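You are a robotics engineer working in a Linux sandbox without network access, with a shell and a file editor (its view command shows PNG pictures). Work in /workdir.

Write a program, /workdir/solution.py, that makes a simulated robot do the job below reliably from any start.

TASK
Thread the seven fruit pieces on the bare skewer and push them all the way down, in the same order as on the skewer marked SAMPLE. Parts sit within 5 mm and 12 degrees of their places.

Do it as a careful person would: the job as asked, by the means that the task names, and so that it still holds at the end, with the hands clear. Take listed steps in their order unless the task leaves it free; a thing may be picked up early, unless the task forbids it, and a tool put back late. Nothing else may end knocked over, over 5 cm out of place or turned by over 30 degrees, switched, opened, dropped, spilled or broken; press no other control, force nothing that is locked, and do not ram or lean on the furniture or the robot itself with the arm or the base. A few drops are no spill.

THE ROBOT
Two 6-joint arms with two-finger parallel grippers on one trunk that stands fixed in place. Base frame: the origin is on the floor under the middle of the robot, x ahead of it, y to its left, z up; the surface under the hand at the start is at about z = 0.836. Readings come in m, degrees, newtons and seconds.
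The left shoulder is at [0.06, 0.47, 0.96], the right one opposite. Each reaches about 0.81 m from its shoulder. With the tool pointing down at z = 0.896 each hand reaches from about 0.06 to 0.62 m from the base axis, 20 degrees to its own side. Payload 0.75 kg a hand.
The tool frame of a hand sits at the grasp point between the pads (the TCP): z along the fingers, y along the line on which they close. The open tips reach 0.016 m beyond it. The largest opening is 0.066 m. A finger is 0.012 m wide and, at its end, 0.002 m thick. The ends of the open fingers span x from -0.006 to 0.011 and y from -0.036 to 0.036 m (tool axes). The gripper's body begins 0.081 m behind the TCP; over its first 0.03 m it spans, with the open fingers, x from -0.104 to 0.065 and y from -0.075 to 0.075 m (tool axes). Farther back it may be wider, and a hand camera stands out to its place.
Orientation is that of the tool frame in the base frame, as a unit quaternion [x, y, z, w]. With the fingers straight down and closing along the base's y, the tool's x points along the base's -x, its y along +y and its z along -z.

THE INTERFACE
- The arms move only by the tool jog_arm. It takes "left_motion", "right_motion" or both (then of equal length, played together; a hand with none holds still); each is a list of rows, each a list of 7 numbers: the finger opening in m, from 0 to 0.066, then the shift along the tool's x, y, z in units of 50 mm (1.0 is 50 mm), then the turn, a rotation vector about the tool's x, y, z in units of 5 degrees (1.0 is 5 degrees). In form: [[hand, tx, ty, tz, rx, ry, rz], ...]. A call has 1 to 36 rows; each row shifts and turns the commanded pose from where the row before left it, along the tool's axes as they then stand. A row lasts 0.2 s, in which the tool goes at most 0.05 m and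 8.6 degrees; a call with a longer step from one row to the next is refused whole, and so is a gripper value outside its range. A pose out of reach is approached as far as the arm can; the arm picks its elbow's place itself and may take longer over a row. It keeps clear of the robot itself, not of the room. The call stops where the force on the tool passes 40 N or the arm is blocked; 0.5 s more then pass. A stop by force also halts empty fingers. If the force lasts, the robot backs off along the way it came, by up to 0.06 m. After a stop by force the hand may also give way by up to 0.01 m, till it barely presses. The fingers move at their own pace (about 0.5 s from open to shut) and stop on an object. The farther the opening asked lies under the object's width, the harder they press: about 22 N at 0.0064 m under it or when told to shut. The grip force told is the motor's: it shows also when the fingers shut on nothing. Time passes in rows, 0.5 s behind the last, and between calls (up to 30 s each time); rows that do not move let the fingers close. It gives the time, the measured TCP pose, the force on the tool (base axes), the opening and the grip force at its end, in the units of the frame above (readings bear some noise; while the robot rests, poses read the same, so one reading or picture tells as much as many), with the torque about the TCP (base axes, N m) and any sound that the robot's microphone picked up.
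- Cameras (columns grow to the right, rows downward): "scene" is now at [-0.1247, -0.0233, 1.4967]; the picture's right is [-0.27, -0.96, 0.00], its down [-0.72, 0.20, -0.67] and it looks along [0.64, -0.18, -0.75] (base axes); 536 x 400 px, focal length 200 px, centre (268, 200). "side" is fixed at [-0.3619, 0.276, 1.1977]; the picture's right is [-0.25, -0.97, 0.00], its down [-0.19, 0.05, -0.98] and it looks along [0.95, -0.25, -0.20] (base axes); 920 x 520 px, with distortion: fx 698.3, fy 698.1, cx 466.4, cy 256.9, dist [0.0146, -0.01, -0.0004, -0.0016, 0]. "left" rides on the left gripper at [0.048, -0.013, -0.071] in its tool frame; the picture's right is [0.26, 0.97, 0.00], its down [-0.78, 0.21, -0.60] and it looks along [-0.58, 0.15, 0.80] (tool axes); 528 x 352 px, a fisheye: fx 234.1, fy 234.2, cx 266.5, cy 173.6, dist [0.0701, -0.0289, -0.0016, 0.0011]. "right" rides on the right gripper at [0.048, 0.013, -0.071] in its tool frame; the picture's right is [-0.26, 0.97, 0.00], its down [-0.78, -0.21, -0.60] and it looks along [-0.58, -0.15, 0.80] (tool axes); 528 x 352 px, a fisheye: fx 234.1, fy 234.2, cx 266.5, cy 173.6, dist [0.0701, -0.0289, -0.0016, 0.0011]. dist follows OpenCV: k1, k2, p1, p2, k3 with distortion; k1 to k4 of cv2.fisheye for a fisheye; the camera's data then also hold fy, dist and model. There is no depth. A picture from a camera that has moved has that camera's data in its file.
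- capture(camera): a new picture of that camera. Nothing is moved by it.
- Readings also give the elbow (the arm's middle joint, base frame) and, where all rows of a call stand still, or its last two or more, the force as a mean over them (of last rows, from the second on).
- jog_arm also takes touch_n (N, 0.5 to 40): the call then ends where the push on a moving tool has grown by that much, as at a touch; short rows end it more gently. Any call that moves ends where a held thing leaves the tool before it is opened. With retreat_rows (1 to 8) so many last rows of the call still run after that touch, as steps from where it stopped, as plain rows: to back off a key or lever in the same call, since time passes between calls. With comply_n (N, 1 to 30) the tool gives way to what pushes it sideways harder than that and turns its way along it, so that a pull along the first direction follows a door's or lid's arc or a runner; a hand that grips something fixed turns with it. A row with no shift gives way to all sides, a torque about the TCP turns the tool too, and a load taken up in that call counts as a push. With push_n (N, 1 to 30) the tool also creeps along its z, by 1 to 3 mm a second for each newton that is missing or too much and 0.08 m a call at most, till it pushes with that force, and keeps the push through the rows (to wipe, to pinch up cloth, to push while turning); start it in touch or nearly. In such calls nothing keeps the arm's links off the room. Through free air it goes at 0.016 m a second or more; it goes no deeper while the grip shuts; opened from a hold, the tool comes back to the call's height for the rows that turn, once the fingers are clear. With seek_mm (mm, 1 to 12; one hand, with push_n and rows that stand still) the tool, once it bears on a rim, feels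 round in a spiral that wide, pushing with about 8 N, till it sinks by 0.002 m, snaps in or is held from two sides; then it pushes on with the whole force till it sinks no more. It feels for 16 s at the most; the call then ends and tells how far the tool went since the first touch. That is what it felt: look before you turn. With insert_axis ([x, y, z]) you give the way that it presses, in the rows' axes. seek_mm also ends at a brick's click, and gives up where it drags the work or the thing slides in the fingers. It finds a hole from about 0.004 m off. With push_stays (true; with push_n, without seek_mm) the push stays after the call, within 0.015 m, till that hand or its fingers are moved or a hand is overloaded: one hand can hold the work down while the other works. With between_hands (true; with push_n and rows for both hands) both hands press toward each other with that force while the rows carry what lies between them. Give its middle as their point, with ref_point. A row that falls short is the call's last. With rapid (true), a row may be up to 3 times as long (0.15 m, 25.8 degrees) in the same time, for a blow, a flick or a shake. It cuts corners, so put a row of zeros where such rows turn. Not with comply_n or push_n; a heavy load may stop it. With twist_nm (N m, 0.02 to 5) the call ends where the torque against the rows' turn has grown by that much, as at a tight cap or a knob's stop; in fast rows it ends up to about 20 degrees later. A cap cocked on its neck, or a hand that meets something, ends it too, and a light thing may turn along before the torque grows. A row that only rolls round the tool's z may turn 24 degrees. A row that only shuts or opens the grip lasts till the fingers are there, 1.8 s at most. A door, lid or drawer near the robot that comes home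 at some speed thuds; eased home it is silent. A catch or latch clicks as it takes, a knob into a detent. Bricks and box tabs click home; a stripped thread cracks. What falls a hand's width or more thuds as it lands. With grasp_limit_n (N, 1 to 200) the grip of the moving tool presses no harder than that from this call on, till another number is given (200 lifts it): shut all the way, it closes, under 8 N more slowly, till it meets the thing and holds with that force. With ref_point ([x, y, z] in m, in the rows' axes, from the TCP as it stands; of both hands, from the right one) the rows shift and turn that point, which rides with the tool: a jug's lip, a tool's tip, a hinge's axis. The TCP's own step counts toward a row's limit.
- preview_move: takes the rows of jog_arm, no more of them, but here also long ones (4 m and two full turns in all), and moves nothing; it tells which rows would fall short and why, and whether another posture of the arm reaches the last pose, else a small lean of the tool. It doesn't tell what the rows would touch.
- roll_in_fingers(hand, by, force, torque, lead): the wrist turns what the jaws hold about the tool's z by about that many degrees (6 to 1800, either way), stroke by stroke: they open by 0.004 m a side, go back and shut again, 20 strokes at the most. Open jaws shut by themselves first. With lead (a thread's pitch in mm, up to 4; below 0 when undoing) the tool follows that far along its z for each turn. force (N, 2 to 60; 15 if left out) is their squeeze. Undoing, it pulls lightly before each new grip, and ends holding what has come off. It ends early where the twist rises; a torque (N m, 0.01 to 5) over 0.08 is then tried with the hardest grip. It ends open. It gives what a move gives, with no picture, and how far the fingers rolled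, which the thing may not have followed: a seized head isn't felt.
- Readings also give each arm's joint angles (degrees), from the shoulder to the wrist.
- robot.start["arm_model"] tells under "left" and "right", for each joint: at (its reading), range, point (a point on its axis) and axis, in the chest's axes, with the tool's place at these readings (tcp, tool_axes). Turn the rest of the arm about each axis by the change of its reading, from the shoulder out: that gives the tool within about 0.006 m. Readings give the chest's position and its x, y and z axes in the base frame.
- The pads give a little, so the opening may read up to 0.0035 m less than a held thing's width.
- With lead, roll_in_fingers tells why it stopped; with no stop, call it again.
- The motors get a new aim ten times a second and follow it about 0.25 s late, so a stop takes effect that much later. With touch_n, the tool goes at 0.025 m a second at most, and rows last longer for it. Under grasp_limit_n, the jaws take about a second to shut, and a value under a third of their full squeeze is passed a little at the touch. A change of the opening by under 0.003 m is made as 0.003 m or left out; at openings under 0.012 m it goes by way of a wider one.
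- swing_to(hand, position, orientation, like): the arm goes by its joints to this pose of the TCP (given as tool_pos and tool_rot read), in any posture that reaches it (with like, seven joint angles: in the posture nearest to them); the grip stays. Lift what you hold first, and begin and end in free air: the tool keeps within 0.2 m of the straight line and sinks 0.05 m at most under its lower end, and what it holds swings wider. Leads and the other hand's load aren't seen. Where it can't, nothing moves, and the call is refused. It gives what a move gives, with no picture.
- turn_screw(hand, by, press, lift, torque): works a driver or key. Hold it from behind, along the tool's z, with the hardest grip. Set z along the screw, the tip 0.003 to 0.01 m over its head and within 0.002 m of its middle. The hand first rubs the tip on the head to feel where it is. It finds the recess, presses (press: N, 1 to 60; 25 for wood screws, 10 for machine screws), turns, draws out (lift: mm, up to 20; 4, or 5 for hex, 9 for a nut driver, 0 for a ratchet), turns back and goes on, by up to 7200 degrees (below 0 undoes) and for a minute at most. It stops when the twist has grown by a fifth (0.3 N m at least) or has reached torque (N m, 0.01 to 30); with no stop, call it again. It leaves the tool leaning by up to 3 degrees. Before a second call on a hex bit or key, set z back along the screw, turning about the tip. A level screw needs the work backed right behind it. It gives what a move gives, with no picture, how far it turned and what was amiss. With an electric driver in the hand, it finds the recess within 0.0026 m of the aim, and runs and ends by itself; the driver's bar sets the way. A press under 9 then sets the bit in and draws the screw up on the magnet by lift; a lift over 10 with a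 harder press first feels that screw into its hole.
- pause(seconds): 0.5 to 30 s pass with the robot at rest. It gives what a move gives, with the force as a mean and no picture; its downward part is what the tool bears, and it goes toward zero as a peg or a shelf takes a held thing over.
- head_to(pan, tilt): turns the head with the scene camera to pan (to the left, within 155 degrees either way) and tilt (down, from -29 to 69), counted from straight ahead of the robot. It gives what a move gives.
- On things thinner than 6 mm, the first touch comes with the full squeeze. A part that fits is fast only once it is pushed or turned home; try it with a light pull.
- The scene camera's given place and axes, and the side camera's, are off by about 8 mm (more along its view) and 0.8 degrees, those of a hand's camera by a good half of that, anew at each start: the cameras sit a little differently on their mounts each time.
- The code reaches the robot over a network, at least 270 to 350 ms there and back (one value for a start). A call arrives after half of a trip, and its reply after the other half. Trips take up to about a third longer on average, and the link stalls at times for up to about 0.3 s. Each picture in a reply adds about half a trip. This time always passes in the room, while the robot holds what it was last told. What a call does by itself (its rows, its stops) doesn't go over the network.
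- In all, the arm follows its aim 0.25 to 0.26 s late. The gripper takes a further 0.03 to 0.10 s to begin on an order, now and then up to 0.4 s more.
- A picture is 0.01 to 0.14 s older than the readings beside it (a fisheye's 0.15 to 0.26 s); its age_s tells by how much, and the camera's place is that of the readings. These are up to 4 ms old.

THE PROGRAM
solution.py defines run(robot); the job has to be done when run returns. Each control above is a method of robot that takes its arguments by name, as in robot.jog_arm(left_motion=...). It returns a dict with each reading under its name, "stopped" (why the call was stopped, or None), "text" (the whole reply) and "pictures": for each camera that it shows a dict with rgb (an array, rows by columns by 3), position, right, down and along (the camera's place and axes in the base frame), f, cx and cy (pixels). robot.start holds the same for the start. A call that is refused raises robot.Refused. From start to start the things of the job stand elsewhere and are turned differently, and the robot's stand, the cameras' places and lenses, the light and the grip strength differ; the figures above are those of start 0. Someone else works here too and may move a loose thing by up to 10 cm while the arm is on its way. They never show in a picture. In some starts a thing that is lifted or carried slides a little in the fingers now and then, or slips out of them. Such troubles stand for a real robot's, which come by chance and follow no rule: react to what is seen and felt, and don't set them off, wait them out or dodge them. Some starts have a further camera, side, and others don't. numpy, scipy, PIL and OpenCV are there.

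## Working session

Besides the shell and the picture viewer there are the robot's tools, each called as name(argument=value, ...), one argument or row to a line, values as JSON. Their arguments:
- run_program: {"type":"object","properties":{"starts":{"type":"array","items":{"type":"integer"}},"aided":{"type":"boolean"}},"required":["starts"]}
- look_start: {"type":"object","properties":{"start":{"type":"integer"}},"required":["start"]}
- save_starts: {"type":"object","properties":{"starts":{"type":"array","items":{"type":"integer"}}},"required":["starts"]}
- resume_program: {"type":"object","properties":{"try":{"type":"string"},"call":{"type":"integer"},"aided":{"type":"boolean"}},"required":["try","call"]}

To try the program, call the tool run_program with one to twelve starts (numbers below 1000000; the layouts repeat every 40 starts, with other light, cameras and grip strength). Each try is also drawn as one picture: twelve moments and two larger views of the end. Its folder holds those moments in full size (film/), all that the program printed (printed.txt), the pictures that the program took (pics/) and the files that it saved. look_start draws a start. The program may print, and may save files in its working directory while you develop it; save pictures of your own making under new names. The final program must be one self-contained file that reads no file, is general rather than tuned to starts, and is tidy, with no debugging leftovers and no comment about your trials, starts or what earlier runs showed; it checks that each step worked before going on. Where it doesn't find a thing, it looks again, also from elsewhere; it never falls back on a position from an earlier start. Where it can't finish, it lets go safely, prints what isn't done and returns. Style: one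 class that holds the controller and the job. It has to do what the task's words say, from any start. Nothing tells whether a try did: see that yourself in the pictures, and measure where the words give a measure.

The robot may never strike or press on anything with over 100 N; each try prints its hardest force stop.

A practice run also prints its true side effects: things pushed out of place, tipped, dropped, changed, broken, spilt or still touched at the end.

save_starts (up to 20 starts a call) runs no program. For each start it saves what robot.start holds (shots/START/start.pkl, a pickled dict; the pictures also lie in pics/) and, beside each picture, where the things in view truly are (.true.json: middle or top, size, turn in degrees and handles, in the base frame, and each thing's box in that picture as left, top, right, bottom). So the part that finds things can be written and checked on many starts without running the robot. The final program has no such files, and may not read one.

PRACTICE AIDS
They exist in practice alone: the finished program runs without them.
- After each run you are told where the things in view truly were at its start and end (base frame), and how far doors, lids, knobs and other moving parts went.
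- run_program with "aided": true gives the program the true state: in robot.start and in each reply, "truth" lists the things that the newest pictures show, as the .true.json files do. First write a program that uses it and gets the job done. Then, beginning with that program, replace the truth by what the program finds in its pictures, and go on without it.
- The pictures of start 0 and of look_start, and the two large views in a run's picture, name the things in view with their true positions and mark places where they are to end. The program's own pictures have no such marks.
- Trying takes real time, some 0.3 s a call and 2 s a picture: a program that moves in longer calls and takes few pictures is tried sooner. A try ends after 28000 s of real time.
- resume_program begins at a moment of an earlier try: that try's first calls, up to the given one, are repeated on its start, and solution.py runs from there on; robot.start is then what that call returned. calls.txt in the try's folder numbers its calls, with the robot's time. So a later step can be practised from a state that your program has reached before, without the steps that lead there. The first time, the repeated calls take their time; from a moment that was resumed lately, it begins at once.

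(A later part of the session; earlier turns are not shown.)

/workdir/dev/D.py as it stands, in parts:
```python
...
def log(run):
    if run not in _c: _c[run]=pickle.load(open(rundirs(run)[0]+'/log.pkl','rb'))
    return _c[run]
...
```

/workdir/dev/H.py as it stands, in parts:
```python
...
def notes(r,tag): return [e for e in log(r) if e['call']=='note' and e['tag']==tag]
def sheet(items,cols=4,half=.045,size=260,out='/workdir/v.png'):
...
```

run_program(
  starts=[20,5,18,38,1,2,3,9,11,13,29,35],
  aided=true,
)

```text
start 20: the program ran to its end; ended at 813 s after 393 calls; force stops 0; side effects: none; picture: runs/022_start20/film.png
truly, at the start (base frame, m): pineapple half with the bare skewer middle [0.44, -0.18, 0.955], turned -90.0 degrees; pineapple wedge middle [0.425, -0.072, 0.858], turned 5.0 degrees; watermelon cube middle [0.319, 0.091, 0.854], turned -161.0 degrees; banana slice middle [0.385, 0.177, 0.85], turned -13.0 degrees; pineapple wedge middle [0.327, -0.133, 0.849], turned 149.0 degrees; honeydew cube middle [0.417, 0.059, 0.858], turned 21.0 degrees; watermelon cube middle [0.31, -0.001, 0.85], turned -51.0 degrees; pineapple wedge middle [0.516, 0.038, 0.858], turned 90.0 degrees; small white fruit board middle [0.43, 0.025, 0.844], turned -90.0 degrees; sample fruit skewer middle [0.438, -0.428, 0.955], turned -95.0 degrees; measuring jug middle [0.645, -0.165, 0.913], turned -110.0 degrees; kitchen scale tare button middle [0.574, -0.415, 0.859], slid to -0.0 (shut 0.0, open 0.002); ice lolly mould middle [0.617, 0.105, 0.888], turned -90.0 degrees; lolly stick middle [0.624, -0.052, 0.844], turned -89.0 degrees; ice lolly mould middle [0.617, 0.165, 0.888], turned -90.0 degrees; lolly stick middle [0.627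, -0.037, 0.844], turned -91.0 degrees
truly, at the end (base frame, m): pineapple half with the bare skewer middle [0.44, -0.18, 0.955], turned -90.0 degrees; pineapple wedge middle [0.44, -0.179, 0.972], turned 102.0 degrees; watermelon cube middle [0.44, -0.18, 1.01], turned -139.0 degrees; banana slice middle [0.44, -0.18, 0.953], turned -23.0 degrees; pineapple wedge middle [0.439, -0.179, 1.029], turned 136.0 degrees; honeydew cube middle [0.44, -0.18, 0.991], turned 26.0 degrees; watermelon cube middle [0.44, -0.18, 0.934], turned -50.0 degrees; pineapple wedge middle [0.44, -0.179, 0.915], turned 128.0 degrees; sample fruit skewer middle [0.438, -0.428, 0.955], turned -95.0 degrees; kitchen scale tare button middle [0.574, -0.415, 0.859], slid to -0.0 (shut 0.0, open 0.002); ice lolly mould middle [0.617, 0.225, 0.888], turned -90.0 degrees; pineapple chunk middle [0.612, 0.387, 0.859], turned -42.0 degrees; small white fruit board middle [0.43, 0.024, 0.844], turned -90.0 degrees; pineapple chunk middle [0.622, 0.416, 0.861], turned -86.0 degrees
truly, parts that move: kitchen scale tare button slides from 0 (shut) to 2 (open) mm: -0 at the start, -0 to -0 on the way, -0 at the end; dial turns from 0 (shut) to 355 (open) degrees: 0 at the start, 0 to 0 on the way, 0 at the end
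138 no banana where one was seen.
All seven pieces are on the skewer and pushed down.

start 5: the program ran to its end; ended at 810 s after 388 calls; force stops 0; side effects: none; picture: runs/022_start5/film.png
truly, at the start (base frame, m): pineapple half with the bare skewer middle [0.44, -0.13, 0.955], turned -90.0 degrees; pineapple wedge middle [0.325, -0.025, 0.852], turned 137.0 degrees; watermelon cube middle [0.402, 0.211, 0.85], turned 95.0 degrees; banana slice middle [0.439, -0.007, 0.858], turned 122.0 degrees; pineapple wedge middle [0.346, -0.123, 0.85], turned 80.0 degrees; honeydew cube middle [0.377, 0.047, 0.858], turned 149.0 degrees; watermelon cube middle [0.46, 0.168, 0.858], turned -6.0 degrees; pineapple wedge middle [0.317, 0.184, 0.85], turned -141.0 degrees; sample fruit skewer middle [0.418, -0.334, 0.955], turned -93.0 degrees; small white fruit board middle [0.43, 0.075, 0.844], turned -90.0 degrees; measuring jug middle [0.645, -0.115, 0.913], turned -110.0 degrees; kitchen scale tare button middle [0.574, -0.365, 0.859], slid to -0.0 (shut 0.0, open 0.002); ice lolly mould middle [0.617, 0.155, 0.888], turned -90.0 degrees; lolly stick middle [0.624, -0.002, 0.844], turned -89.0 degrees; ice lolly mould middle [0.617, 0.215, 0.888], turned -90.0 degrees; lolly stick middle [0.627, 0.013, 0.844], turned -91.0 degrees
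truly, at the end (base frame, m): pineapple half with the bare skewer middle [0.44, -0.13, 0.955], turned -90.0 degrees; pineapple wedge middle [0.441, -0.131, 1.029], turned -49.0 degrees; watermelon cube middle [0.44, -0.13, 1.01], turned -42.0 degrees; banana slice middle [0.44, -0.13, 0.953], turned -164.0 degrees; pineapple wedge middle [0.439, -0.129, 0.915], turned 132.0 degrees; honeydew cube middle [0.44, -0.13, 0.991], turned 144.0 degrees; watermelon cube middle [0.44, -0.13, 0.934], turned -60.0 degrees; pineapple wedge middle [0.439, -0.129, 0.972], turned 143.0 degrees; sample fruit skewer middle [0.418, -0.334, 0.955], turned -93.0 degrees; small white fruit board middle [0.43, 0.075, 0.844], turned -90.0 degrees; kitchen scale tare button middle [0.574, -0.365, 0.859], slid to -0.0 (shut 0.0, open 0.002); ice lolly mould middle [0.617, 0.275, 0.888], turned -90.0 degrees; dial middle [0.62, -0.49, 0.888], turned to 0.0 degrees (shut 0.0, open 355.0)
truly, parts that move: kitchen scale tare button slides from 0 (shut) to 2 (open) mm: -0 at the start, -0 to -0 on the way, -0 at the end; dial turns from 0 (shut) to 355 (open) degrees: 0 at the start, 0 to 0 on the way, 0 at the end
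225 no honeydew where one was seen.
All seven pieces are on the skewer and pushed down.

start 18: the program ran to its end; ended at 980 s after 479 calls; force stops 0; side effects: none; picture: runs/022_start18/film.png
truly, at the start (base frame, m): pineapple half with the bare skewer middle [0.54, -0.03, 0.955], turned -90.0 degrees; pineapple wedge middle [0.502, 0.324, 0.85], turned -121.0 degrees; watermelon cube middle [0.436, 0.238, 0.857], turned 166.0 degrees; banana slice middle [0.57, 0.311, 0.85], turned -49.0 degrees; pineapple wedge middle [0.414, 0.107, 0.85], turned 103.0 degrees; honeydew cube middle [0.477, 0.081, 0.858], turned 130.0 degrees; watermelon cube middle [0.622, 0.295, 0.85], turned 171.0 degrees; pineapple wedge middle [0.578, 0.172, 0.858], turned -118.0 degrees; sample fruit skewer middle [0.539, -0.227, 0.955], turned -90.0 degrees; small white fruit board middle [0.53, 0.175, 0.844], turned -90.0 degrees
truly, at the end (base frame, m): pineapple half with the bare skewer middle [0.54, -0.03, 0.955], turned -90.0 degrees; pineapple wedge middle [0.539, -0.03, 1.031], turned 144.0 degrees; watermelon cube middle [0.54, -0.03, 0.935], turned 33.0 degrees; banana slice middle [0.54, -0.03, 0.954], turned -65.0 degrees; pineapple wedge middle [0.539, -0.029, 0.916], turned 145.0 degrees; honeydew cube middle [0.54, -0.03, 0.992], turned -127.0 degrees; watermelon cube middle [0.54, -0.03, 1.011], turned 140.0 degrees; pineapple wedge middle [0.541, -0.031, 0.973], turned -49.0 degrees; small white fruit board middle [0.533, 0.181, 0.844], turned -91.0 degrees; sample fruit skewer middle [0.539, -0.227, 0.955], turned -90.0 degrees
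truly, parts that move: dial turns from 0 (shut) to 355 (open) degrees: 0 at the start, 0 to 0 on the way, 0 at the end; kitchen scale tare button slides from 0 (shut) to 2 (open) mm: -0 at the start, -0 to -0 on the way, -0 at the end
All seven pieces are on the skewer and pushed down.

start 38: the program ran to its end; ended at 791 s after 379 calls; force stops 0; side effects: none; picture: runs/022_start38/film.png
truly, at the start (base frame, m): pineapple half with the bare skewer middle [0.456, -0.168, 0.955], turned -90.0 degrees; pineapple wedge middle [0.375, 0.074, 0.858], turned 94.0 degrees; watermelon cube middle [0.366, -0.083, 0.853], turned -90.0 degrees; banana slice middle [0.339, -0.127, 0.847], turned -11.0 degrees; pineapple wedge middle [0.458, -0.03, 0.858], turned 55.0 degrees; honeydew cube middle [0.474, 0.12, 0.858], turned 144.0 degrees; watermelon cube middle [0.415, 0.135, 0.854], turned 92.0 degrees; pineapple wedge middle [0.543, 0.026, 0.847], turned 92.0 degrees; sample fruit skewer middle [0.398, -0.332, 0.955], turned -90.0 degrees; small white fruit board middle [0.43, 0.025, 0.844], turned -90.0 degrees; measuring jug middle [0.645, -0.165, 0.913], turned -110.0 degrees; ice lolly mould middle [0.617, 0.105, 0.888], turned -90.0 degrees; lolly stick middle [0.624, -0.052, 0.844], turned -89.0 degrees; ice lolly mould middle [0.617, 0.165, 0.888], turned -90.0 degrees; lolly stick middle [0.627, -0.037, 0.844], turned -91.0 degrees; lolly stick middle [0.624, -0.022, 0.844], turned -89.0 degrees
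truly, at the end (base frame, m): pineapple half with the bare skewer middle [0.457, -0.168, 0.955], turned -90.0 degrees; pineapple wedge middle [0.456, -0.168, 0.916], turned 134.0 degrees; watermelon cube middle [0.457, -0.168, 0.935], turned 36.0 degrees; banana slice middle [0.457, -0.168, 0.954], turned -63.0 degrees; pineapple wedge middle [0.456, -0.168, 1.031], turned 144.0 degrees; honeydew cube middle [0.457, -0.168, 0.992], turned 145.0 degrees; watermelon cube middle [0.457, -0.168, 1.011], turned 24.0 degrees; pineapple wedge middle [0.456, -0.168, 0.973], turned 144.0 degrees; sample fruit skewer middle [0.398, -0.332, 0.955], turned -90.0 degrees; kitchen scale tare button middle [0.574, -0.415, 0.859], slid to -0.0 (shut 0.0, open 0.002); pineapple chunk middle [0.612, 0.387, 0.859], turned -42.0 degrees; ice lolly mould middle [0.617, 0.225, 0.888], turned -90.0 degrees
truly, parts that move: kitchen scale tare button slides from 0 (shut) to 2 (open) mm: -0 at the start, -0 to -0 on the way, -0 at the end; dial turns from 0 (shut) to 355 (open) degrees: 0 at the start, 0 to 0 on the way, 0 at the end
43 no clear way for the right arm.
All seven pieces are on the skewer and pushed down.

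start 1: the program ran to its end; ended at 886 s after 446 calls; force stops 0; side effects: none; picture: runs/022_start1/film.png
truly, at the start (base frame, m): pineapple half with the bare skewer middle [0.44, -0.08, 0.955], turned -90.0 degrees; pineapple wedge middle [0.514, 0.176, 0.858], turned 152.0 degrees; watermelon cube middle [0.314, 0.136, 0.85], turned -113.0 degrees; banana slice middle [0.428, 0.217, 0.858], turned 84.0 degrees; pineapple wedge middle [0.34, 0.011, 0.85], turned -180.0 degrees; honeydew cube middle [0.419, 0.065, 0.858], turned -153.0 degrees; watermelon cube middle [0.485, 0.252, 0.85], turned 43.0 degrees; pineapple wedge middle [0.37, 0.208, 0.858], turned 32.0 degrees; small white fruit board middle [0.43, 0.125, 0.844], turned -90.0 degrees; ice lolly mould middle [0.617, 0.205, 0.888], turned -90.0 degrees; ice lolly mould middle [0.617, 0.265, 0.888], turned -90.0 degrees; sample fruit skewer middle [0.458, -0.283, 0.955], turned -86.0 degrees; ice lolly mould middle [0.617, 0.325, 0.888], turned -90.0 degrees; lolly mould stand middle [0.64, 0.265, 0.863], turned -90.0 degrees; ice lolly mould middle [0.663, 0.205, 0.888], turned -90.0 degrees; ice lolly mould middle [0.663, 0.265, 0.888], turned -90.0 degrees
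truly, at the end (base frame, m): pineapple half with the bare skewer middle [0.44, -0.08, 0.955], turned -90.0 degrees; pineapple wedge middle [0.439, -0.079, 0.915], turned 139.0 degrees; watermelon cube middle [0.44, -0.08, 0.934], turned -144.0 degrees; banana slice middle [0.44, -0.08, 0.953], turned 57.0 degrees; pineapple wedge middle [0.439, -0.08, 0.972], turned 143.0 degrees; honeydew cube middle [0.44, -0.08, 0.991], turned -122.0 degrees; watermelon cube middle [0.44, -0.08, 1.01], turned -43.0 degrees; pineapple wedge middle [0.439, -0.08, 1.03], turned 144.0 degrees; sample fruit skewer middle [0.458, -0.283, 0.955], turned -86.0 degrees; small white fruit board middle [0.43, 0.125, 0.844], turned -90.0 degrees; kitchen scale tare button middle [0.574, -0.315, 0.859], slid to -0.0 (shut 0.0, open 0.002); ice lolly mould middle [0.617, 0.325, 0.888], turned -90.0 degrees; ice lolly mould middle [0.617, 0.265, 0.888], turned -90.0 degrees; dial middle [0.62, -0.44, 0.888], turned to 0.0 degrees (shut 0.0, open 355.0); ice lolly mould middle [0.617, 0.205, 0.888], turned -90.0 degrees
truly, parts that move: kitchen scale tare button slides from 0 (shut) to 2 (open) mm: -0 at the start, -0 to -0 on the way, -0 at the end; dial turns from 0 (shut) to 355 (open) degrees: 0 at the start, 0 to 0 on the way, 0 at the end; blender speed dial turns from 0 (shut) to 120 (open) degrees: 0 at the start, 0 to 0 on the way, 0 at the end
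223 no pineapple where one was seen.
All seven pieces are on the skewer and pushed down.

start 2: the program ran to its end; ended at 974 s after 459 calls; force stops 0; side effects: none; picture: runs/022_start2/film.png
truly, at the start (base frame, m): pineapple half with the bare skewer middle [0.44, -0.13, 0.955], turned -90.0 degrees; pineapple wedge middle [0.342, 0.058, 0.858], turned -16.0 degrees; watermelon cube middle [0.503, -0.037, 0.854], turned 39.0 degrees; banana slice middle [0.405, 0.064, 0.858], turned -89.0 degrees; pineapple wedge middle [0.456, 0.221, 0.85], turned -141.0 degrees; honeydew cube middle [0.362, 0.182, 0.855], turned 28.0 degrees; watermelon cube middle [0.553, 0.182, 0.85], turned -138.0 degrees; pineapple wedge middle [0.473, 0.069, 0.858], turned 46.0 degrees; small white fruit board middle [0.43, 0.075, 0.844], turned -90.0 degrees; sample fruit skewer middle [0.434, -0.374, 0.955], turned -90.0 degrees; measuring jug middle [0.645, -0.115, 0.913], turned -110.0 degrees; lolly stick middle [0.624, -0.002, 0.844], turned -89.0 degrees; lolly stick middle [0.627, 0.013, 0.844], turned -91.0 degrees; lolly stick middle [0.624, 0.027, 0.844], turned -89.0 degrees; lolly stick middle [0.623, 0.042, 0.844], turned -91.0 degrees; small dish middle [0.625, 0.035, 0.845], turned -90.0 degrees
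truly, at the end (base frame, m): pineapple half with the bare skewer middle [0.44, -0.13, 0.955], turned -90.0 degrees; pineapple wedge middle [0.441, -0.131, 0.973], turned -37.0 degrees; watermelon cube middle [0.44, -0.13, 1.011], turned 130.0 degrees; banana slice middle [0.44, -0.13, 0.954], turned -100.0 degrees; pineapple wedge middle [0.439, -0.13, 1.03], turned 144.0 degrees; honeydew cube middle [0.44, -0.13, 0.992], turned -136.0 degrees; watermelon cube middle [0.44, -0.13, 0.935], turned -134.0 degrees; pineapple wedge middle [0.439, -0.129, 0.916], turned 141.0 degrees; sample fruit skewer middle [0.434, -0.374, 0.955], turned -90.0 degrees; small white fruit board middle [0.43, 0.076, 0.844], turned -90.0 degrees; kitchen scale tare button middle [0.574, -0.365, 0.859], slid to -0.0 (shut 0.0, open 0.002); ice lolly mould middle [0.617, 0.275, 0.888], turned -90.0 degrees; ice lolly mould middle [0.617, 0.215, 0.888], turned -90.0 degrees
truly, parts that move: kitchen scale tare button slides from 0 (shut) to 2 (open) mm: -0 at the start, -0 to -0 on the way, -0 at the end; dial turns from 0 (shut) to 355 (open) degrees: 0 at the start, 0 to 0 on the way, 0 at the end
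333 stopped in row 1 (left hand): the held thing left the tool; the comman
All seven pieces are on the skewer and pushed down.

start 3: the program ran to its end; ended at 959 s after 457 calls; force stops 0; side effects: none; picture: runs/022_start3/film.png
truly, at the start (base frame, m): pineapple half with the bare skewer middle [0.439, -0.129, 0.955], turned -90.0 degrees; pineapple wedge middle [0.321, 0.144, 0.854], turned -4.0 degrees; watermelon cube middle [0.349, -0.016, 0.858], turned 36.0 degrees; banana slice middle [0.559, 0.111, 0.849], turned 11.0 degrees; pineapple wedge middle [0.483, 0.167, 0.858], turned -169.0 degrees; honeydew cube middle [0.341, 0.055, 0.858], turned 36.0 degrees; watermelon cube middle [0.465, 0.018, 0.858], turned 16.0 degrees; pineapple wedge middle [0.409, 0.185, 0.855], turned 110.0 degrees; sample fruit skewer middle [0.388, -0.329, 0.955], turned -84.0 degrees; small white fruit board middle [0.43, 0.075, 0.844], turned -90.0 degrees; measuring jug middle [0.645, -0.115, 0.913], turned -110.0 degrees; kitchen scale tare button middle [0.574, -0.365, 0.859], slid to -0.0 (shut 0.0, open 0.002); lolly stick middle [0.624, -0.002, 0.844], turned -89.0 degrees; lolly stick middle [0.627, 0.013, 0.844], turned -91.0 degrees; ice lolly mould middle [0.617, 0.155, 0.888], turned -90.0 degrees; lolly stick middle [0.624, 0.028, 0.844], turned -89.0 degrees
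truly, at the end (base frame, m): pineapple half with the bare skewer middle [0.44, -0.129, 0.955], turned -90.0 degrees; pineapple wedge middle [0.44, -0.13, 0.915], turned -38.0 degrees; watermelon cube middle [0.44, -0.129, 0.934], turned 41.0 degrees; banana slice middle [0.44, -0.129, 0.953], turned -89.0 degrees; pineapple wedge middle [0.44, -0.13, 1.03], turned -52.0 degrees; honeydew cube middle [0.439, -0.129, 0.991], turned 23.0 degrees; watermelon cube middle [0.44, -0.129, 1.011], turned 45.0 degrees; pineapple wedge middle [0.44, -0.13, 0.972], turned -38.0 degrees; sample fruit skewer middle [0.388, -0.329, 0.955], turned -84.0 degrees; small white fruit board middle [0.43, 0.075, 0.844], turned -90.0 degrees; kitchen scale tare button middle [0.574, -0.365, 0.859], slid to -0.0 (shut 0.0, open 0.002); ice lolly mould middle [0.617, 0.275, 0.888], turned -90.0 degrees; ice lolly mould middle [0.617, 0.215, 0.888], turned -90.0 degrees
truly, parts that move: kitchen scale tare button slides from 0 (shut) to 2 (open) mm: -0 at the start, -0 to -0 on the way, -0 at the end; dial turns from 0 (shut) to 355 (open) degrees: 0 at the start, 0 to 0 on the way, 0 at the end; blender speed dial turns from 0 (shut) to 120 (open) degrees: 0 at the start, 0 to 0 on the way, 0 at the end
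153 no banana where one was seen.
407 no pineapple where one was seen.
All seven pieces are on the skewer and pushed down.

start 9: the program ran to its end; ended at 917 s after 430 calls; force stops 0; side effects: none; picture: runs/022_start9/film.png
truly, at the start (base frame, m): pineapple half with the bare skewer middle [0.44, -0.13, 0.955], turned -90.0 degrees; pineapple wedge middle [0.509, 0.181, 0.856], turned 163.0 degrees; watermelon cube middle [0.393, 0.153, 0.858], turned -171.0 degrees; banana slice middle [0.45, 0.209, 0.85], turned 117.0 degrees; pineapple wedge middle [0.368, -0.036, 0.855], turned -66.0 degrees; honeydew cube middle [0.459, 0.019, 0.858], turned -136.0 degrees; watermelon cube middle [0.509, -0.037, 0.854], turned 41.0 degrees; pineapple wedge middle [0.42, 0.093, 0.858], turned -150.0 degrees; sample fruit skewer middle [0.433, -0.328, 0.955], turned -96.0 degrees; small white fruit board middle [0.43, 0.075, 0.844], turned -90.0 degrees; measuring jug middle [0.645, -0.115, 0.913], turned -110.0 degrees; kitchen scale tare button middle [0.574, -0.365, 0.859], slid to -0.0 (shut 0.0, open 0.002); ice lolly mould middle [0.617, 0.155, 0.888], turned -90.0 degrees; ice lolly mould middle [0.617, 0.215, 0.888], turned -90.0 degrees; lolly stick middle [0.624, -0.002, 0.844], turned -89.0 degrees; lolly stick middle [0.625, 0.072, 0.844], turned -90.0 degrees
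truly, at the end (base frame, m): pineapple half with the bare skewer middle [0.44, -0.13, 0.955], turned -90.0 degrees; pineapple wedge middle [0.439, -0.129, 0.972], turned 143.0 degrees; watermelon cube middle [0.44, -0.13, 0.934], turned 123.0 degrees; banana slice middle [0.44, -0.129, 0.953], turned 97.0 degrees; pineapple wedge middle [0.44, -0.129, 1.029], turned 125.0 degrees; honeydew cube middle [0.44, -0.13, 0.991], turned -114.0 degrees; watermelon cube middle [0.44, -0.13, 1.01], turned 122.0 degrees; pineapple wedge middle [0.439, -0.129, 0.915], turned 158.0 degrees; sample fruit skewer middle [0.433, -0.328, 0.955], turned -96.0 degrees; small white fruit board middle [0.429, 0.078, 0.844], turned -90.0 degrees; kitchen scale tare button middle [0.574, -0.365, 0.859], slid to -0.0 (shut 0.0, open 0.002); ice lolly mould middle [0.617, 0.275, 0.888], turned -90.0 degrees; dial middle [0.62, -0.49, 0.888], turned to 0.0 degrees (shut 0.0, open 355.0); ice lolly mould middle [0.617, 0.215, 0.888], turned -90.0 degrees; pineapple chunk middle [0.612, 0.437, 0.859], turned -42.0 degrees
truly, parts that move: kitchen scale tare button slides from 0 (shut) to 2 (open) mm: -0 at the start, -0 to -0 on the way, -0 at the end; dial turns from 0 (shut) to 355 (open) degrees: 0 at the start, 0 to 0 on the way, 0 at the end
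208 stopped in row 25 (right hand): the held thing left the tool; the comm
All seven pieces are on the skewer and pushed down.

start 11: the program ran to its end; ended at 567 s after 231 calls; force stops 0; side effects: none; picture: runs/022_start11/film.png
truly, at the start (base frame, m): pineapple half with the bare skewer middle [0.44, -0.13, 0.955], turned -90.0 degrees; pineapple wedge middle [0.449, 0.067, 0.858], turned -67.0 degrees; watermelon cube middle [0.306, -0.011, 0.85], turned 65.0 degrees; banana slice middle [0.456, 0.182, 0.855], turned 61.0 degrees; pineapple wedge middle [0.387, 0.104, 0.858], turned -106.0 degrees; honeydew cube middle [0.507, 0.186, 0.854], turned -78.0 degrees; watermelon cube middle [0.323, 0.154, 0.854], turned -1.0 degrees; pineapple wedge middle [0.511, 0.051, 0.858], turned -64.0 degrees; sample fruit skewer middle [0.384, -0.372, 0.955], turned -91.0 degrees; small white fruit board middle [0.43, 0.075, 0.844], turned -90.0 degrees; measuring jug middle [0.645, -0.115, 0.913], turned -110.0 degrees; kitchen scale tare button middle [0.574, -0.365, 0.859], slid to -0.0 (shut 0.0, open 0.002); ice lolly mould middle [0.617, 0.155, 0.888], turned -90.0 degrees; ice lolly mould middle [0.617, 0.215, 0.888], turned -90.0 degrees; lolly stick middle [0.624, -0.002, 0.844], turned -89.0 degrees; lolly stick middle [0.627, 0.013, 0.844], turned -91.0 degrees
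truly, at the end (base frame, m): pineapple half with the bare skewer middle [0.44, -0.13, 0.955], turned -90.0 degrees; pineapple wedge middle [0.449, 0.067, 0.858], turned -67.0 degrees; watermelon cube middle [0.44, -0.13, 0.934], turned 133.0 degrees; banana slice middle [0.456, 0.182, 0.855], turned 61.0 degrees; pineapple wedge middle [0.387, 0.104, 0.858], turned -106.0 degrees; honeydew cube middle [0.507, 0.186, 0.854], turned -78.0 degrees; watermelon cube middle [0.323, 0.154, 0.854], turned -1.0 degrees; pineapple wedge middle [0.441, -0.131, 0.915], turned -41.0 degrees; kitchen scale tare button middle [0.574, -0.365, 0.859], slid to -0.0 (shut 0.0, open 0.002); kitchen scale middle [0.66, -0.31, 0.849], turned -90.0 degrees; sample fruit skewer middle [0.384, -0.372, 0.955], turned -91.0 degrees; dial middle [0.62, -0.49, 0.888], turned to 0.0 degrees (shut 0.0, open 355.0); kitchen timer middle [0.62, -0.49, 0.857], turned -90.0 degrees; blender speed dial middle [0.772, -0.26, 0.924], turned to 0.0 degrees (shut 0.0, open 120.0); measuring jug middle [0.645, -0.115, 0.913], turned -110.0 degrees; sponge middle [0.74, -0.48, 0.856]
truly, parts that move: kitchen scale tare button slides from 0 (shut) to 2 (open) mm: -0 at the start, -0 to -0 on the way, -0 at the end; blender speed dial turns from 0 (shut) to 120 (open) degrees: 0 at the start, 0 to 0 on the way, 0 at the end; dial turns from 0 (shut) to 355 (open) degrees: 0 at the start, 0 to 0 on the way, 0 at the end
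138 no banana where one was seen.
147 no banana where one was seen.
152 no banana where one was seen.
160 no banana where one was seen.
169 no clear way for the right arm.
179 no clear way for the right arm.
193 no banana where one was seen.
213 no banana where one was seen.
215 no banana where one was seen.
231 no banana where one was seen.

start 13: the program ran to its end; ended at 1008 s after 487 calls; force stops 0; side effects: none; picture: runs/022_start13/film.png
truly, at the start (base frame, m): pineapple half with the bare skewer middle [0.44, -0.13, 0.955], turned -90.0 degrees; pineapple wedge middle [0.524, 0.113, 0.858], turned -77.0 degrees; watermelon cube middle [0.317, 0.018, 0.846], turned -180.0 degrees; banana slice middle [0.446, 0.111, 0.858], turned -161.0 degrees; pineapple wedge middle [0.493, -0.035, 0.854], turned -78.0 degrees; honeydew cube middle [0.365, -0.005, 0.858], turned -106.0 degrees; watermelon cube middle [0.428, 0.213, 0.85], turned -51.0 degrees; pineapple wedge middle [0.369, 0.216, 0.85], turned -12.0 degrees; small white fruit board middle [0.43, 0.075, 0.844], turned -90.0 degrees; sample fruit skewer middle [0.423, -0.329, 0.955], turned -87.0 degrees; measuring jug middle [0.645, -0.115, 0.913], turned -110.0 degrees; ice lolly mould middle [0.617, 0.155, 0.888], turned -90.0 degrees; ice lolly mould middle [0.617, 0.215, 0.888], turned -90.0 degrees; lolly stick middle [0.624, -0.002, 0.844], turned -89.0 degrees; lolly stick middle [0.627, 0.013, 0.844], turned -91.0 degrees; lolly stick middle [0.624, 0.028, 0.844], turned -89.0 degrees
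truly, at the end (base frame, m): pineapple half with the bare skewer middle [0.439, -0.131, 0.955], turned -90.0 degrees; pineapple wedge middle [0.439, -0.132, 0.915], turned -43.0 degrees; watermelon cube middle [0.438, -0.131, 1.01], turned 126.0 degrees; banana slice middle [0.439, -0.131, 0.953], turned -176.0 degrees; pineapple wedge middle [0.603, 0.076, 0.857], turned 162.0 degrees; honeydew cube middle [0.439, -0.131, 0.991], turned -37.0 degrees; watermelon cube middle [0.439, -0.131, 0.934], turned -141.0 degrees; pineapple wedge middle [0.439, -0.132, 0.972], turned -34.0 degrees; ice lolly mould middle [0.617, 0.155, 0.888], turned -90.0 degrees; ice lolly mould middle [0.663, 0.155, 0.888], turned -90.0 degrees; ice lolly mould middle [0.617, 0.215, 0.888], turned -90.0 degrees; lolly stick middle [0.628, 0.062, 0.844], turned -90.0 degrees; lolly stick middle [0.628, 0.052, 0.844], turned -90.0 degrees; lolly stick middle [0.624, 0.042, 0.844], turned -90.0 degrees; small dish middle [0.625, 0.035, 0.845], turned -90.0 degrees; lolly stick middle [0.624, 0.028, 0.844], turned -89.0 degrees
truly, parts that move: kitchen scale tare button slides from 0 (shut) to 2 (open) mm: -0 at the start, -0 to -0 on the way, -0 at the end; dial turns from 0 (shut) to 355 (open) degrees: 0 at the start, 0 to 0 on the way, 0 at the end
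93 the tip missed the hole.
121 the pineapple is not seen in the fingers.
126 the skewer was moved.
149 the pineapple is not on the skewer.
279 no banana where one was seen.
476 no way to grasp the pineapple.
479 no way to grasp the pineapple.
481 no way to grasp the pineapple.
484 no way to grasp the pineapple.
487 no way to grasp the pineapple.

start 29: the program ran to its end; ended at 907 s after 449 calls; force stops 0; side effects: none; picture: runs/022_start29/film.png
truly, at the start (base frame, m): pineapple half with the bare skewer middle [0.47, -0.129, 0.955], turned -90.0 degrees; pineapple wedge middle [0.571, -0.016, 0.858], turned -10.0 degrees; watermelon cube middle [0.523, 0.157, 0.858], turned 164.0 degrees; banana slice middle [0.42, 0.05, 0.858], turned 127.0 degrees; pineapple wedge middle [0.588, 0.041, 0.854], turned 164.0 degrees; honeydew cube middle [0.376, -0.049, 0.85], turned 73.0 degrees; watermelon cube middle [0.389, 0.154, 0.858], turned 162.0 degrees; pineapple wedge middle [0.478, 0.216, 0.85], turned -27.0 degrees; small white fruit board middle [0.48, 0.075, 0.844], turned -90.0 degrees; sample fruit skewer middle [0.469, -0.286, 0.955], turned -91.0 degrees; ice lolly mould middle [0.667, 0.155, 0.888], turned -90.0 degrees; ice lolly mould middle [0.667, 0.215, 0.888], turned -90.0 degrees; ice lolly mould middle [0.667, 0.275, 0.888], turned -90.0 degrees
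truly, at the end (base frame, m): pineapple half with the bare skewer middle [0.47, -0.129, 0.955], turned -90.0 degrees; pineapple wedge middle [0.471, -0.13, 0.915], turned -48.0 degrees; watermelon cube middle [0.47, -0.129, 0.934], turned -143.0 degrees; banana slice middle [0.47, -0.129, 0.953], turned 135.0 degrees; pineapple wedge middle [0.47, -0.129, 0.972], turned 140.0 degrees; honeydew cube middle [0.47, -0.129, 0.991], turned -150.0 degrees; watermelon cube middle [0.47, -0.129, 1.01], turned 114.0 degrees; pineapple wedge middle [0.471, -0.13, 1.029], turned -50.0 degrees; sample fruit skewer middle [0.469, -0.286, 0.955], turned -91.0 degrees; small white fruit board middle [0.479, 0.074, 0.844], turned -90.0 degrees
truly, parts that move: kitchen scale tare button slides from 0 (shut) to 2 (open) mm: -0 at the start, -0 to -0 on the way, -0 at the end; dial turns from 0 (shut) to 355 (open) degrees: 0 at the start, 0 to 0 on the way, 0 at the end; blender speed dial turns from 0 (shut) to 120 (open) degrees: 0 at the start, 0 to 0 on the way, 0 at the end
55 the pineapple is not seen in the fingers.
All seven pieces are on the skewer and pushed down.

start 35: the program ran to its end; ended at 805 s after 394 calls; force stops 0; side effects: none; picture: runs/022_start35/film.png
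truly, at the start (base frame, m): pineapple half with the bare skewer middle [0.44, -0.13, 0.955], turned -90.0 degrees; pineapple wedge middle [0.382, 0.007, 0.858], turned 12.0 degrees; watermelon cube middle [0.368, 0.215, 0.85], turned 53.0 degrees; banana slice middle [0.5, 0.141, 0.858], turned -70.0 degrees; pineapple wedge middle [0.531, 0.228, 0.85], turned -95.0 degrees; honeydew cube middle [0.417, 0.074, 0.858], turned 162.0 degrees; watermelon cube middle [0.316, 0.039, 0.85], turned -61.0 degrees; pineapple wedge middle [0.506, -0.029, 0.856], turned -35.0 degrees; small white fruit board middle [0.43, 0.075, 0.844], turned -90.0 degrees; sample fruit skewer middle [0.452, -0.333, 0.955], turned -88.0 degrees; ice lolly mould middle [0.617, 0.155, 0.888], turned -90.0 degrees; ice lolly mould middle [0.617, 0.215, 0.888], turned -90.0 degrees; ice lolly mould middle [0.617, 0.275, 0.888], turned -90.0 degrees; measuring jug middle [0.645, -0.115, 0.913], turned -110.0 degrees; lolly mould stand middle [0.64, 0.215, 0.863], turned -90.0 degrees; ice lolly mould middle [0.663, 0.155, 0.888], turned -90.0 degrees
truly, at the end (base frame, m): pineapple half with the bare skewer middle [0.44, -0.13, 0.955], turned -90.0 degrees; pineapple wedge middle [0.441, -0.13, 0.972], turned -35.0 degrees; watermelon cube middle [0.44, -0.13, 1.01], turned 58.0 degrees; banana slice middle [0.44, -0.13, 0.953], turned -89.0 degrees; pineapple wedge middle [0.441, -0.131, 0.915], turned -41.0 degrees; honeydew cube middle [0.44, -0.13, 0.991], turned 144.0 degrees; watermelon cube middle [0.44, -0.13, 0.934], turned -49.0 degrees; pineapple wedge middle [0.441, -0.131, 1.029], turned -37.0 degrees; sample fruit skewer middle [0.452, -0.333, 0.955], turned -88.0 degrees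; small white fruit board middle [0.43, 0.075, 0.844], turned -90.0 degrees; kitchen scale tare button middle [0.574, -0.365, 0.859], slid to -0.0 (shut 0.0, open 0.002); ice lolly mould middle [0.617, 0.275, 0.888], turned -90.0 degrees; dial middle [0.62, -0.49, 0.888], turned to 0.0 degrees (shut 0.0, open 355.0); ice lolly mould middle [0.617, 0.215, 0.888], turned -90.0 degrees
truly, parts that move: kitchen scale tare button slides from 0 (shut) to 2 (open) mm: -0 at the start, -0 to -0 on the way, -0 at the end; dial turns from 0 (shut) to 355 (open) degrees: 0 at the start, 0 to 0 on the way, 0 at the end; blender speed dial turns from 0 (shut) to 120 (open) degrees: 0 at the start, 0 to 0 on the way, 0 at the end
All seven pieces are on the skewer and pushed down.
```

```bash
cd /workdir/dev; python3 L.py 22s11 120 240 | cut -c1-400; echo; python3 L.py 22s13 60 160 | cut -c1-700
```

```text
.. |124r q1.30 t1 w40
--135 n2  |138l q0.30 t80 !!no banana where one was seen.
--138 n2 
--141 n2 
--143 n2 
--145 n2  |147r q0.46 t3 !!no banana where one was seen.
--147 n2 
--149 n2  |152l q0.56 t71 !!no banana where one was seen.
--152 n2 
--155 n2 
--157 n2  |160l q0.53 t77 !!no banana where one was seen.
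--160 n2 
--163 n2 
--165 n2 
--167 n2 
--169 n2  !!no clear way for the right arm.
--169 n2 
--171 n2 
--173 n2 
--176 n2 
--179 n2  !!no clear way for the right arm.
--179 n2 
--181 n2 
--183 n2 
--185 n2 
--187 n2 
--190 n2  |193r q0.75 t26 !!no banana where one was seen.
--193 n2 
--195 n2 
--197 n2 
--200 n2 
--203 n2 
--205 n2 
--207 n2 
--210 n2  |213r q0.75 t25 !!no banana where one was seen.
--213 n2  |215r q0.48 t37 !!no banana where one was seen.
--215 n2 
--217 n2 
--220 n2 
--223 n2 
--225 n2 
--227 n2 
--229 n2  |231r q0.39 t3 !!no banana where one was seen.

 |61r q1.18 t3 Gr40/58 |63r q1.26 t2 Gr40/60. |65r q0.85 t1[-2.0 -0.9 -1.6]. |67r q0.96 t1[0.3 0.3 -1.6] w30 |70r q0.87 t2[-1.9 0.1 -0.6]
--70 n0 .. |77r q0.89 t1[-2.2 -0.3 -0.2] |78l q0.54 t1 z1085 s0.44 s0.29 A[3.8 1.7]. |80r q0.89 t1[-2.0 -0.6 -0.4] |81l q0.49 t1 z1084 s0.47 s0.28 A[3.4 1.7]. |83r q0.93 t1[-2.0 -0.4 -0.5] |84l q0.52 t2 z1083 s0.47 s0.27 A[3.6 2.2]. |86r q0.90 t0[-1.9 -0.8 -0.5] |87l q0.57 t1 z1082 s0.51 s0.26 A[2.0 4.4]. |89r q0.91 t1[-2.3 -1.0 -0.1] |90l q0.51 t1 z1081 s0.48 s0.26 A[-0.6 0.4] |92r q0.78 t5[-3.7 -1.3 0.8] |93l q0.38 t4 z1064 A[-7.5 -5.1] !!the tip missed the hole. w30
--95 n0 .. |106r q0.84 t5[-1.5 -0.2 2.0] |107l q0.50 t5 z1077 s0.47 s0.25 A[3.5 8.5]. |109r q0.87 t5[-1.3 -0.5 1.9] |110l q0.55 t5 z1078 s0.49 s0.26 A[7.1 2.7]. |112r q0.90 t6[-1.0 -0.2 1.3] |113l q0.56 t6 z1080 s0.50 s0.24 A[-1.7 -0.7]. |115r q0.91 t6[-1.0 -0.2 1.4] |116l q0.49 t6 z1076 s0.53 s0.26 A[-0.4 0.1] |118r q0.75 t7[-2.4 0.0 0.9] |119l q0.42 t7 z1059 A[-2.1 -1.8] |121r q0.50 t6[-3.1 -1.1 0.9] !!the pineapple is not seen in the fingers. w50
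--123 n0  !!the skewer was moved.
--126 n0 .. |133r q0.44 t11[14.0 4.8 3.2] w40 !!the pineapple is not on the skewer.
--149 n0  |152r q1.13 t7 Gl32/10 |155l q1.26 t1 Gl32/12.. |158l q1.27 t1[-1.3 2.0 0.2] w30
```

```bash
cd /workdir/dev; cat > t_p.py <<'E'
from H import *
r='22s11'
F=[(r,e['shot']) for e in notes(r,'fit') if e['fit'].kind=='banana']
print(F)
sheet(F[:8],4,.06)
for e in notes(r,'fit'):
    if e['fit'].kind=='banana': print(e['shot'],e['hand'],e['fit'].centre,round(e['fit'].quality,2))
print([ (p.kind,p.centre) for p in notes(r,'step')[1]['job']['pieces']])
E
python3 t_p.py
```

```text
[('22s11', 138), ('22s11', 147), ('22s11', 152), ('22s11', 160), ('22s11', 193), ('22s11', 213), ('22s11', 215), ('22s11', 231)]
138 left [0.582 0.055 0.854] 0.3
147 right [0.536 0.056 0.853] 0.46
152 left [0.529 0.015 0.872] 0.56
160 left [0.536 0.011 0.858] 0.53
193 right [0.458 0.182 0.857] 0.75
213 right [0.458 0.183 0.857] 0.75
215 right [0.544 0.017 0.853] 0.48
231 right [ 0.563 -0.317  0.858] 0.39
[('watermelon', array([ 0.31 , -0.01 ,  0.851])), ('pineapple', array([0.515, 0.053, 0.857])), ('watermelon', array([0.324, 0.155, 0.854])), ('honeydew', array([0.51 , 0.188, 0.854])), ('pineapple', array([0.453, 0.068, 0.856])), ('pineapple', array([0.39 , 0.106, 0.854])), ('banana', array([0.569, 0.047, 0.854]))]
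```

View /workdir/v.png

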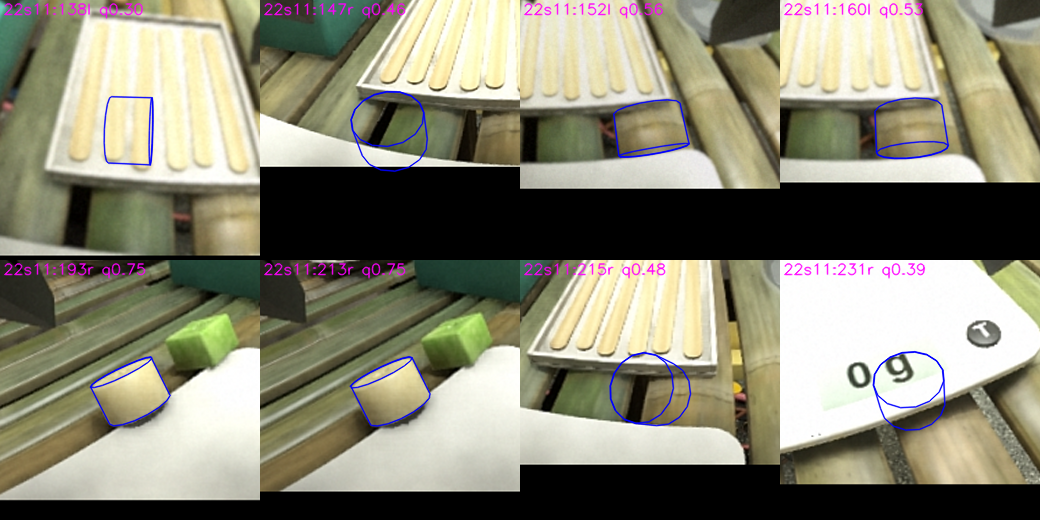

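```bash
cd /workdir/dev; cat > t_p.py <<'E'
from H import *
r='22s13'
sheet([(r,n) for n in (89,90,92,93,115,116,118,119,121,133)],5,.045,208)
for e in log(r):
    if 60<e['n']<152 and e.get('r',{}).get('truth'):
        T=e['r']['truth']; print(e['n'],[(t['name'][:12],np.round(np.array(t['centre'])*1000).astype(int).tolist()) for t in T if ('wedge' in t['name'] and (t['centre'][2]>.9 or t['centre'][0]>.55)) or 'bare' in t['name']])
E
python3 t_p.py
```

```text
61 [('pineapple ha', [440, -130, 955])]
62 [('pineapple ha', [440, -130, 955])]
63 [('pineapple ha', [440, -130, 955])]
64 [('pineapple ha', [440, -130, 955])]
65 [('pineapple ha', [440, -130, 955])]
66 [('pineapple ha', [440, -130, 955])]
67 [('pineapple ha', [440, -130, 955])]
68 [('pineapple ha', [440, -130, 955])]
69 [('pineapple ha', [440, -130, 955]), ('pineapple we', [410, 28, 902])]
70 [('pineapple ha', [440, -130, 955]), ('pineapple we', [410, 28, 902])]
71 [('pineapple ha', [440, -130, 955]), ('pineapple we', [440, -133, 1100])]
72 [('pineapple ha', [440, -130, 955]), ('pineapple we', [440, -134, 1100])]
73 [('pineapple ha', [440, -130, 955]), ('pineapple we', [440, -134, 1100])]
74 [('pineapple ha', [440, -130, 955]), ('pineapple we', [440, -135, 1100])]
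75 [('pineapple ha', [440, -130, 955]), ('pineapple we', [441, -134, 1085])]
76 [('pineapple ha', [440, -130, 955]), ('pineapple we', [437, -132, 1088])]
77 [('pineapple ha', [440, -130, 955]), ('pineapple we', [436, -132, 1087])]
78 [('pineapple ha', [440, -130, 955]), ('pineapple we', [436, -132, 1087])]
79 [('pineapple ha', [440, -130, 955]), ('pineapple we', [440, -130, 1090])]
80 [('pineapple ha', [440, -130, 955]), ('pineapple we', [440, -130, 1089])]
81 [('pineapple ha', [440, -130, 955]), ('pineapple we', [440, -130, 1089])]
82 [('pineapple ha', [440, -130, 955]), ('pineapple we', [443, -129, 1090])]
83 [('pineapple ha', [440, -130, 955]), ('pineapple we', [443, -129, 1090])]
84 [('pineapple ha', [440, -130, 955]), ('pineapple we', [442, -129, 1090])]
85 [('pineapple ha', [440, -130, 955]), ('pineapple we', [448, -128, 1089])]
86 [('pineapple ha', [440, -130, 955]), ('pineapple we', [447, -128, 1089])]
87 [('pineapple ha', [440, -130, 955]), ('pineapple we', [447, -128, 1089])]
88 [('pineapple ha', [440, -130, 955]), ('pineapple we', [449, -124, 1089])]
89 [('pineapple ha', [440, -130, 955]), ('pineapple we', [449, -124, 1089])]
90 [('pineapple ha', [440, -130, 955]), ('pineapple we', [449, -124, 1089])]
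91 [('pineapple ha', [440, -130, 954]), ('pineapple we', [449, -123, 1076])]
92 [('pineapple ha', [440, -130, 954]), ('pineapple we', [449, -123, 1076])]
93 [('pineapple ha', [440, -130, 954]), ('pineapple we', [449, -123, 1076])]
94 [('pineapple ha', [440, -130, 955]), ('pineapple we', [449, -123, 1077])]
95 [('pineapple ha', [440, -130, 955]), ('pineapple we', [448, -124, 1099])]
96 [('pineapple ha', [440, -130, 955]), ('pineapple we', [448, -123, 1099])]
97 [('pineapple ha', [440, -130, 955]), ('pineapple we', [448, -123, 1101])]
98 [('pineapple ha', [440, -130, 955]), ('pineapple we', [448, -123, 1102])]
99 [('pineapple ha', [440, -130, 955]), ('pineapple we', [448, -123, 1102])]
100 [('pineapple ha', [440, -130, 955]), ('pineapple we', [439, -135, 1101])]
101 [('pineapple ha', [440, -130, 955]), ('pineapple we', [439, -136, 1101])]
102 [('pineapple ha', [440, -130, 955]), ('pineapple we', [439, -136, 1101])]
103 [('pineapple ha', [440, -130, 955]), ('pineapple we', [439, -136, 1101])]
104 [('pineapple ha', [440, -130, 955]), ('pineapple we', [439, -134, 1081])]
105 [('pineapple ha', [440, -130, 955]), ('pineapple we', [440, -136, 1087])]
106 [('pineapple ha', [440, -130, 955]), ('pineapple we', [440, -136, 1086])]
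107 [('pineapple ha', [440, -130, 955]), ('pineapple we', [439, -136, 1086])]
108 [('pineapple ha', [440, -130, 955]), ('pineapple we', [442, -127, 1089])]
109 [('pineapple ha', [440, -130, 955]), ('pineapple we', [442, -127, 1089])]
110 [('pineapple ha', [440, -130, 955]), ('pineapple we', [442, -127, 1089])]
111 [('pineapple ha', [440, -130, 955]), ('pineapple we', [450, -124, 1090])]
112 [('pineapple ha', [440, -130, 955]), ('pineapple we', [450, -124, 1090])]
113 [('pineapple ha', [440, -130, 955]), ('pineapple we', [449, -124, 1090])]
114 [('pineapple ha', [440, -130, 955]), ('pineapple we', [448, -125, 1087])]
115 [('pineapple ha', [440, -130, 955]), ('pineapple we', [448, -125, 1087])]
116 [('pineapple ha', [440, -130, 955]), ('pineapple we', [448, -125, 1087])]
117 [('pineapple ha', [440, -130, 953]), ('pineapple we', [449, -124, 1074])]
118 [('pineapple ha', [440, -130, 953]), ('pineapple we', [449, -124, 1074])]
119 [('pineapple ha', [440, -130, 953]), ('pineapple we', [449, -124, 1074])]
120 [('pineapple ha', [437, -133, 957]), ('pineapple we', [448, -124, 1034])]
121 [('pineapple ha', [437, -133, 957]), ('pineapple we', [448, -124, 1034])]
122 [('pineapple ha', [439, -131, 955]), ('pineapple we', [603, 76, 857])]
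123 [('pineapple ha', [439, -131, 955]), ('pineapple we', [603, 76, 857])]
124 [('pineapple ha', [439, -131, 955]), ('pineapple we', [603, 76, 857])]
125 [('pineapple ha', [439, -131, 955]), ('pineapple we', [603, 76, 857])]
126 [('pineapple ha', [439, -131, 955]), ('pineapple we', [603, 76, 857])]
127 [('pineapple ha', [439, -131, 955]), ('pineapple we', [603, 76, 857])]
128 [('pineapple ha', [439, -131, 955]), ('pineapple we', [603, 76, 857])]
129 [('pineapple ha', [439, -131, 955]), ('pineapple we', [603, 76, 857])]
130 [('pineapple ha', [439, -131, 955]), ('pineapple we', [603, 76, 857])]
131 [('pineapple ha', [439, -131, 955]), ('pineapple we', [603, 76, 857])]
132 [('pineapple ha', [439, -131, 955]), ('pineapple we', [603, 76, 857])]
133 [('pineapple ha', [439, -131, 955]), ('pineapple we', [603, 76, 857])]
134 [('pineapple ha', [439, -131, 955]), ('pineapple we', [603, 76, 857])]
135 [('pineapple ha', [439, -131, 955]), ('pineapple we', [603, 76, 857])]
136 [('pineapple ha', [439, -131, 955]), ('pineapple we', [603, 76, 857])]
137 [('pineapple ha', [439, -131, 955]), ('pineapple we', [603, 76, 857])]
138 [('pineapple ha', [439, -131, 955]), ('pineapple we', [603, 76, 857])]
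139 [('pineapple ha', [439, -131, 955]), ('pineapple we', [603, 76, 857])]
140 [('pineapple ha', [439, -131, 955]), ('pineapple we', [603, 76, 857])]
141 [('pineapple ha', [439, -131, 955]), ('pineapple we', [603, 76, 857])]
142 [('pineapple ha', [439, -131, 955]), ('pineapple we', [603, 76, 857])]
143 [('pineapple ha', [439, -131, 955]), ('pineapple we', [603, 76, 857])]
144 [('pineapple ha', [439, -131, 955]), ('pineapple we', [603, 76, 857])]
145 [('pineapple ha', [439, -131, 955]), ('pineapple we', [603, 76, 857])]
146 [('pineapple ha', [439, -131, 955]), ('pineapple we', [603, 76, 857])]
147 [('pineapple ha', [439, -132, 955]), ('pineapple we', [603, 76, 857])]
148 [('pineapple ha', [439, -132, 955]), ('pineapple we', [603, 76, 857])]
149 [('pineapple ha', [439, -132, 955]), ('pineapple we', [603, 76, 857])]
150 [('pineapple ha', [439, -132, 955]), ('pineapple we', [603, 76, 857])]
151 [('pineapple ha', [439, -132, 955]), ('pineapple we', [603, 76, 857])]
```

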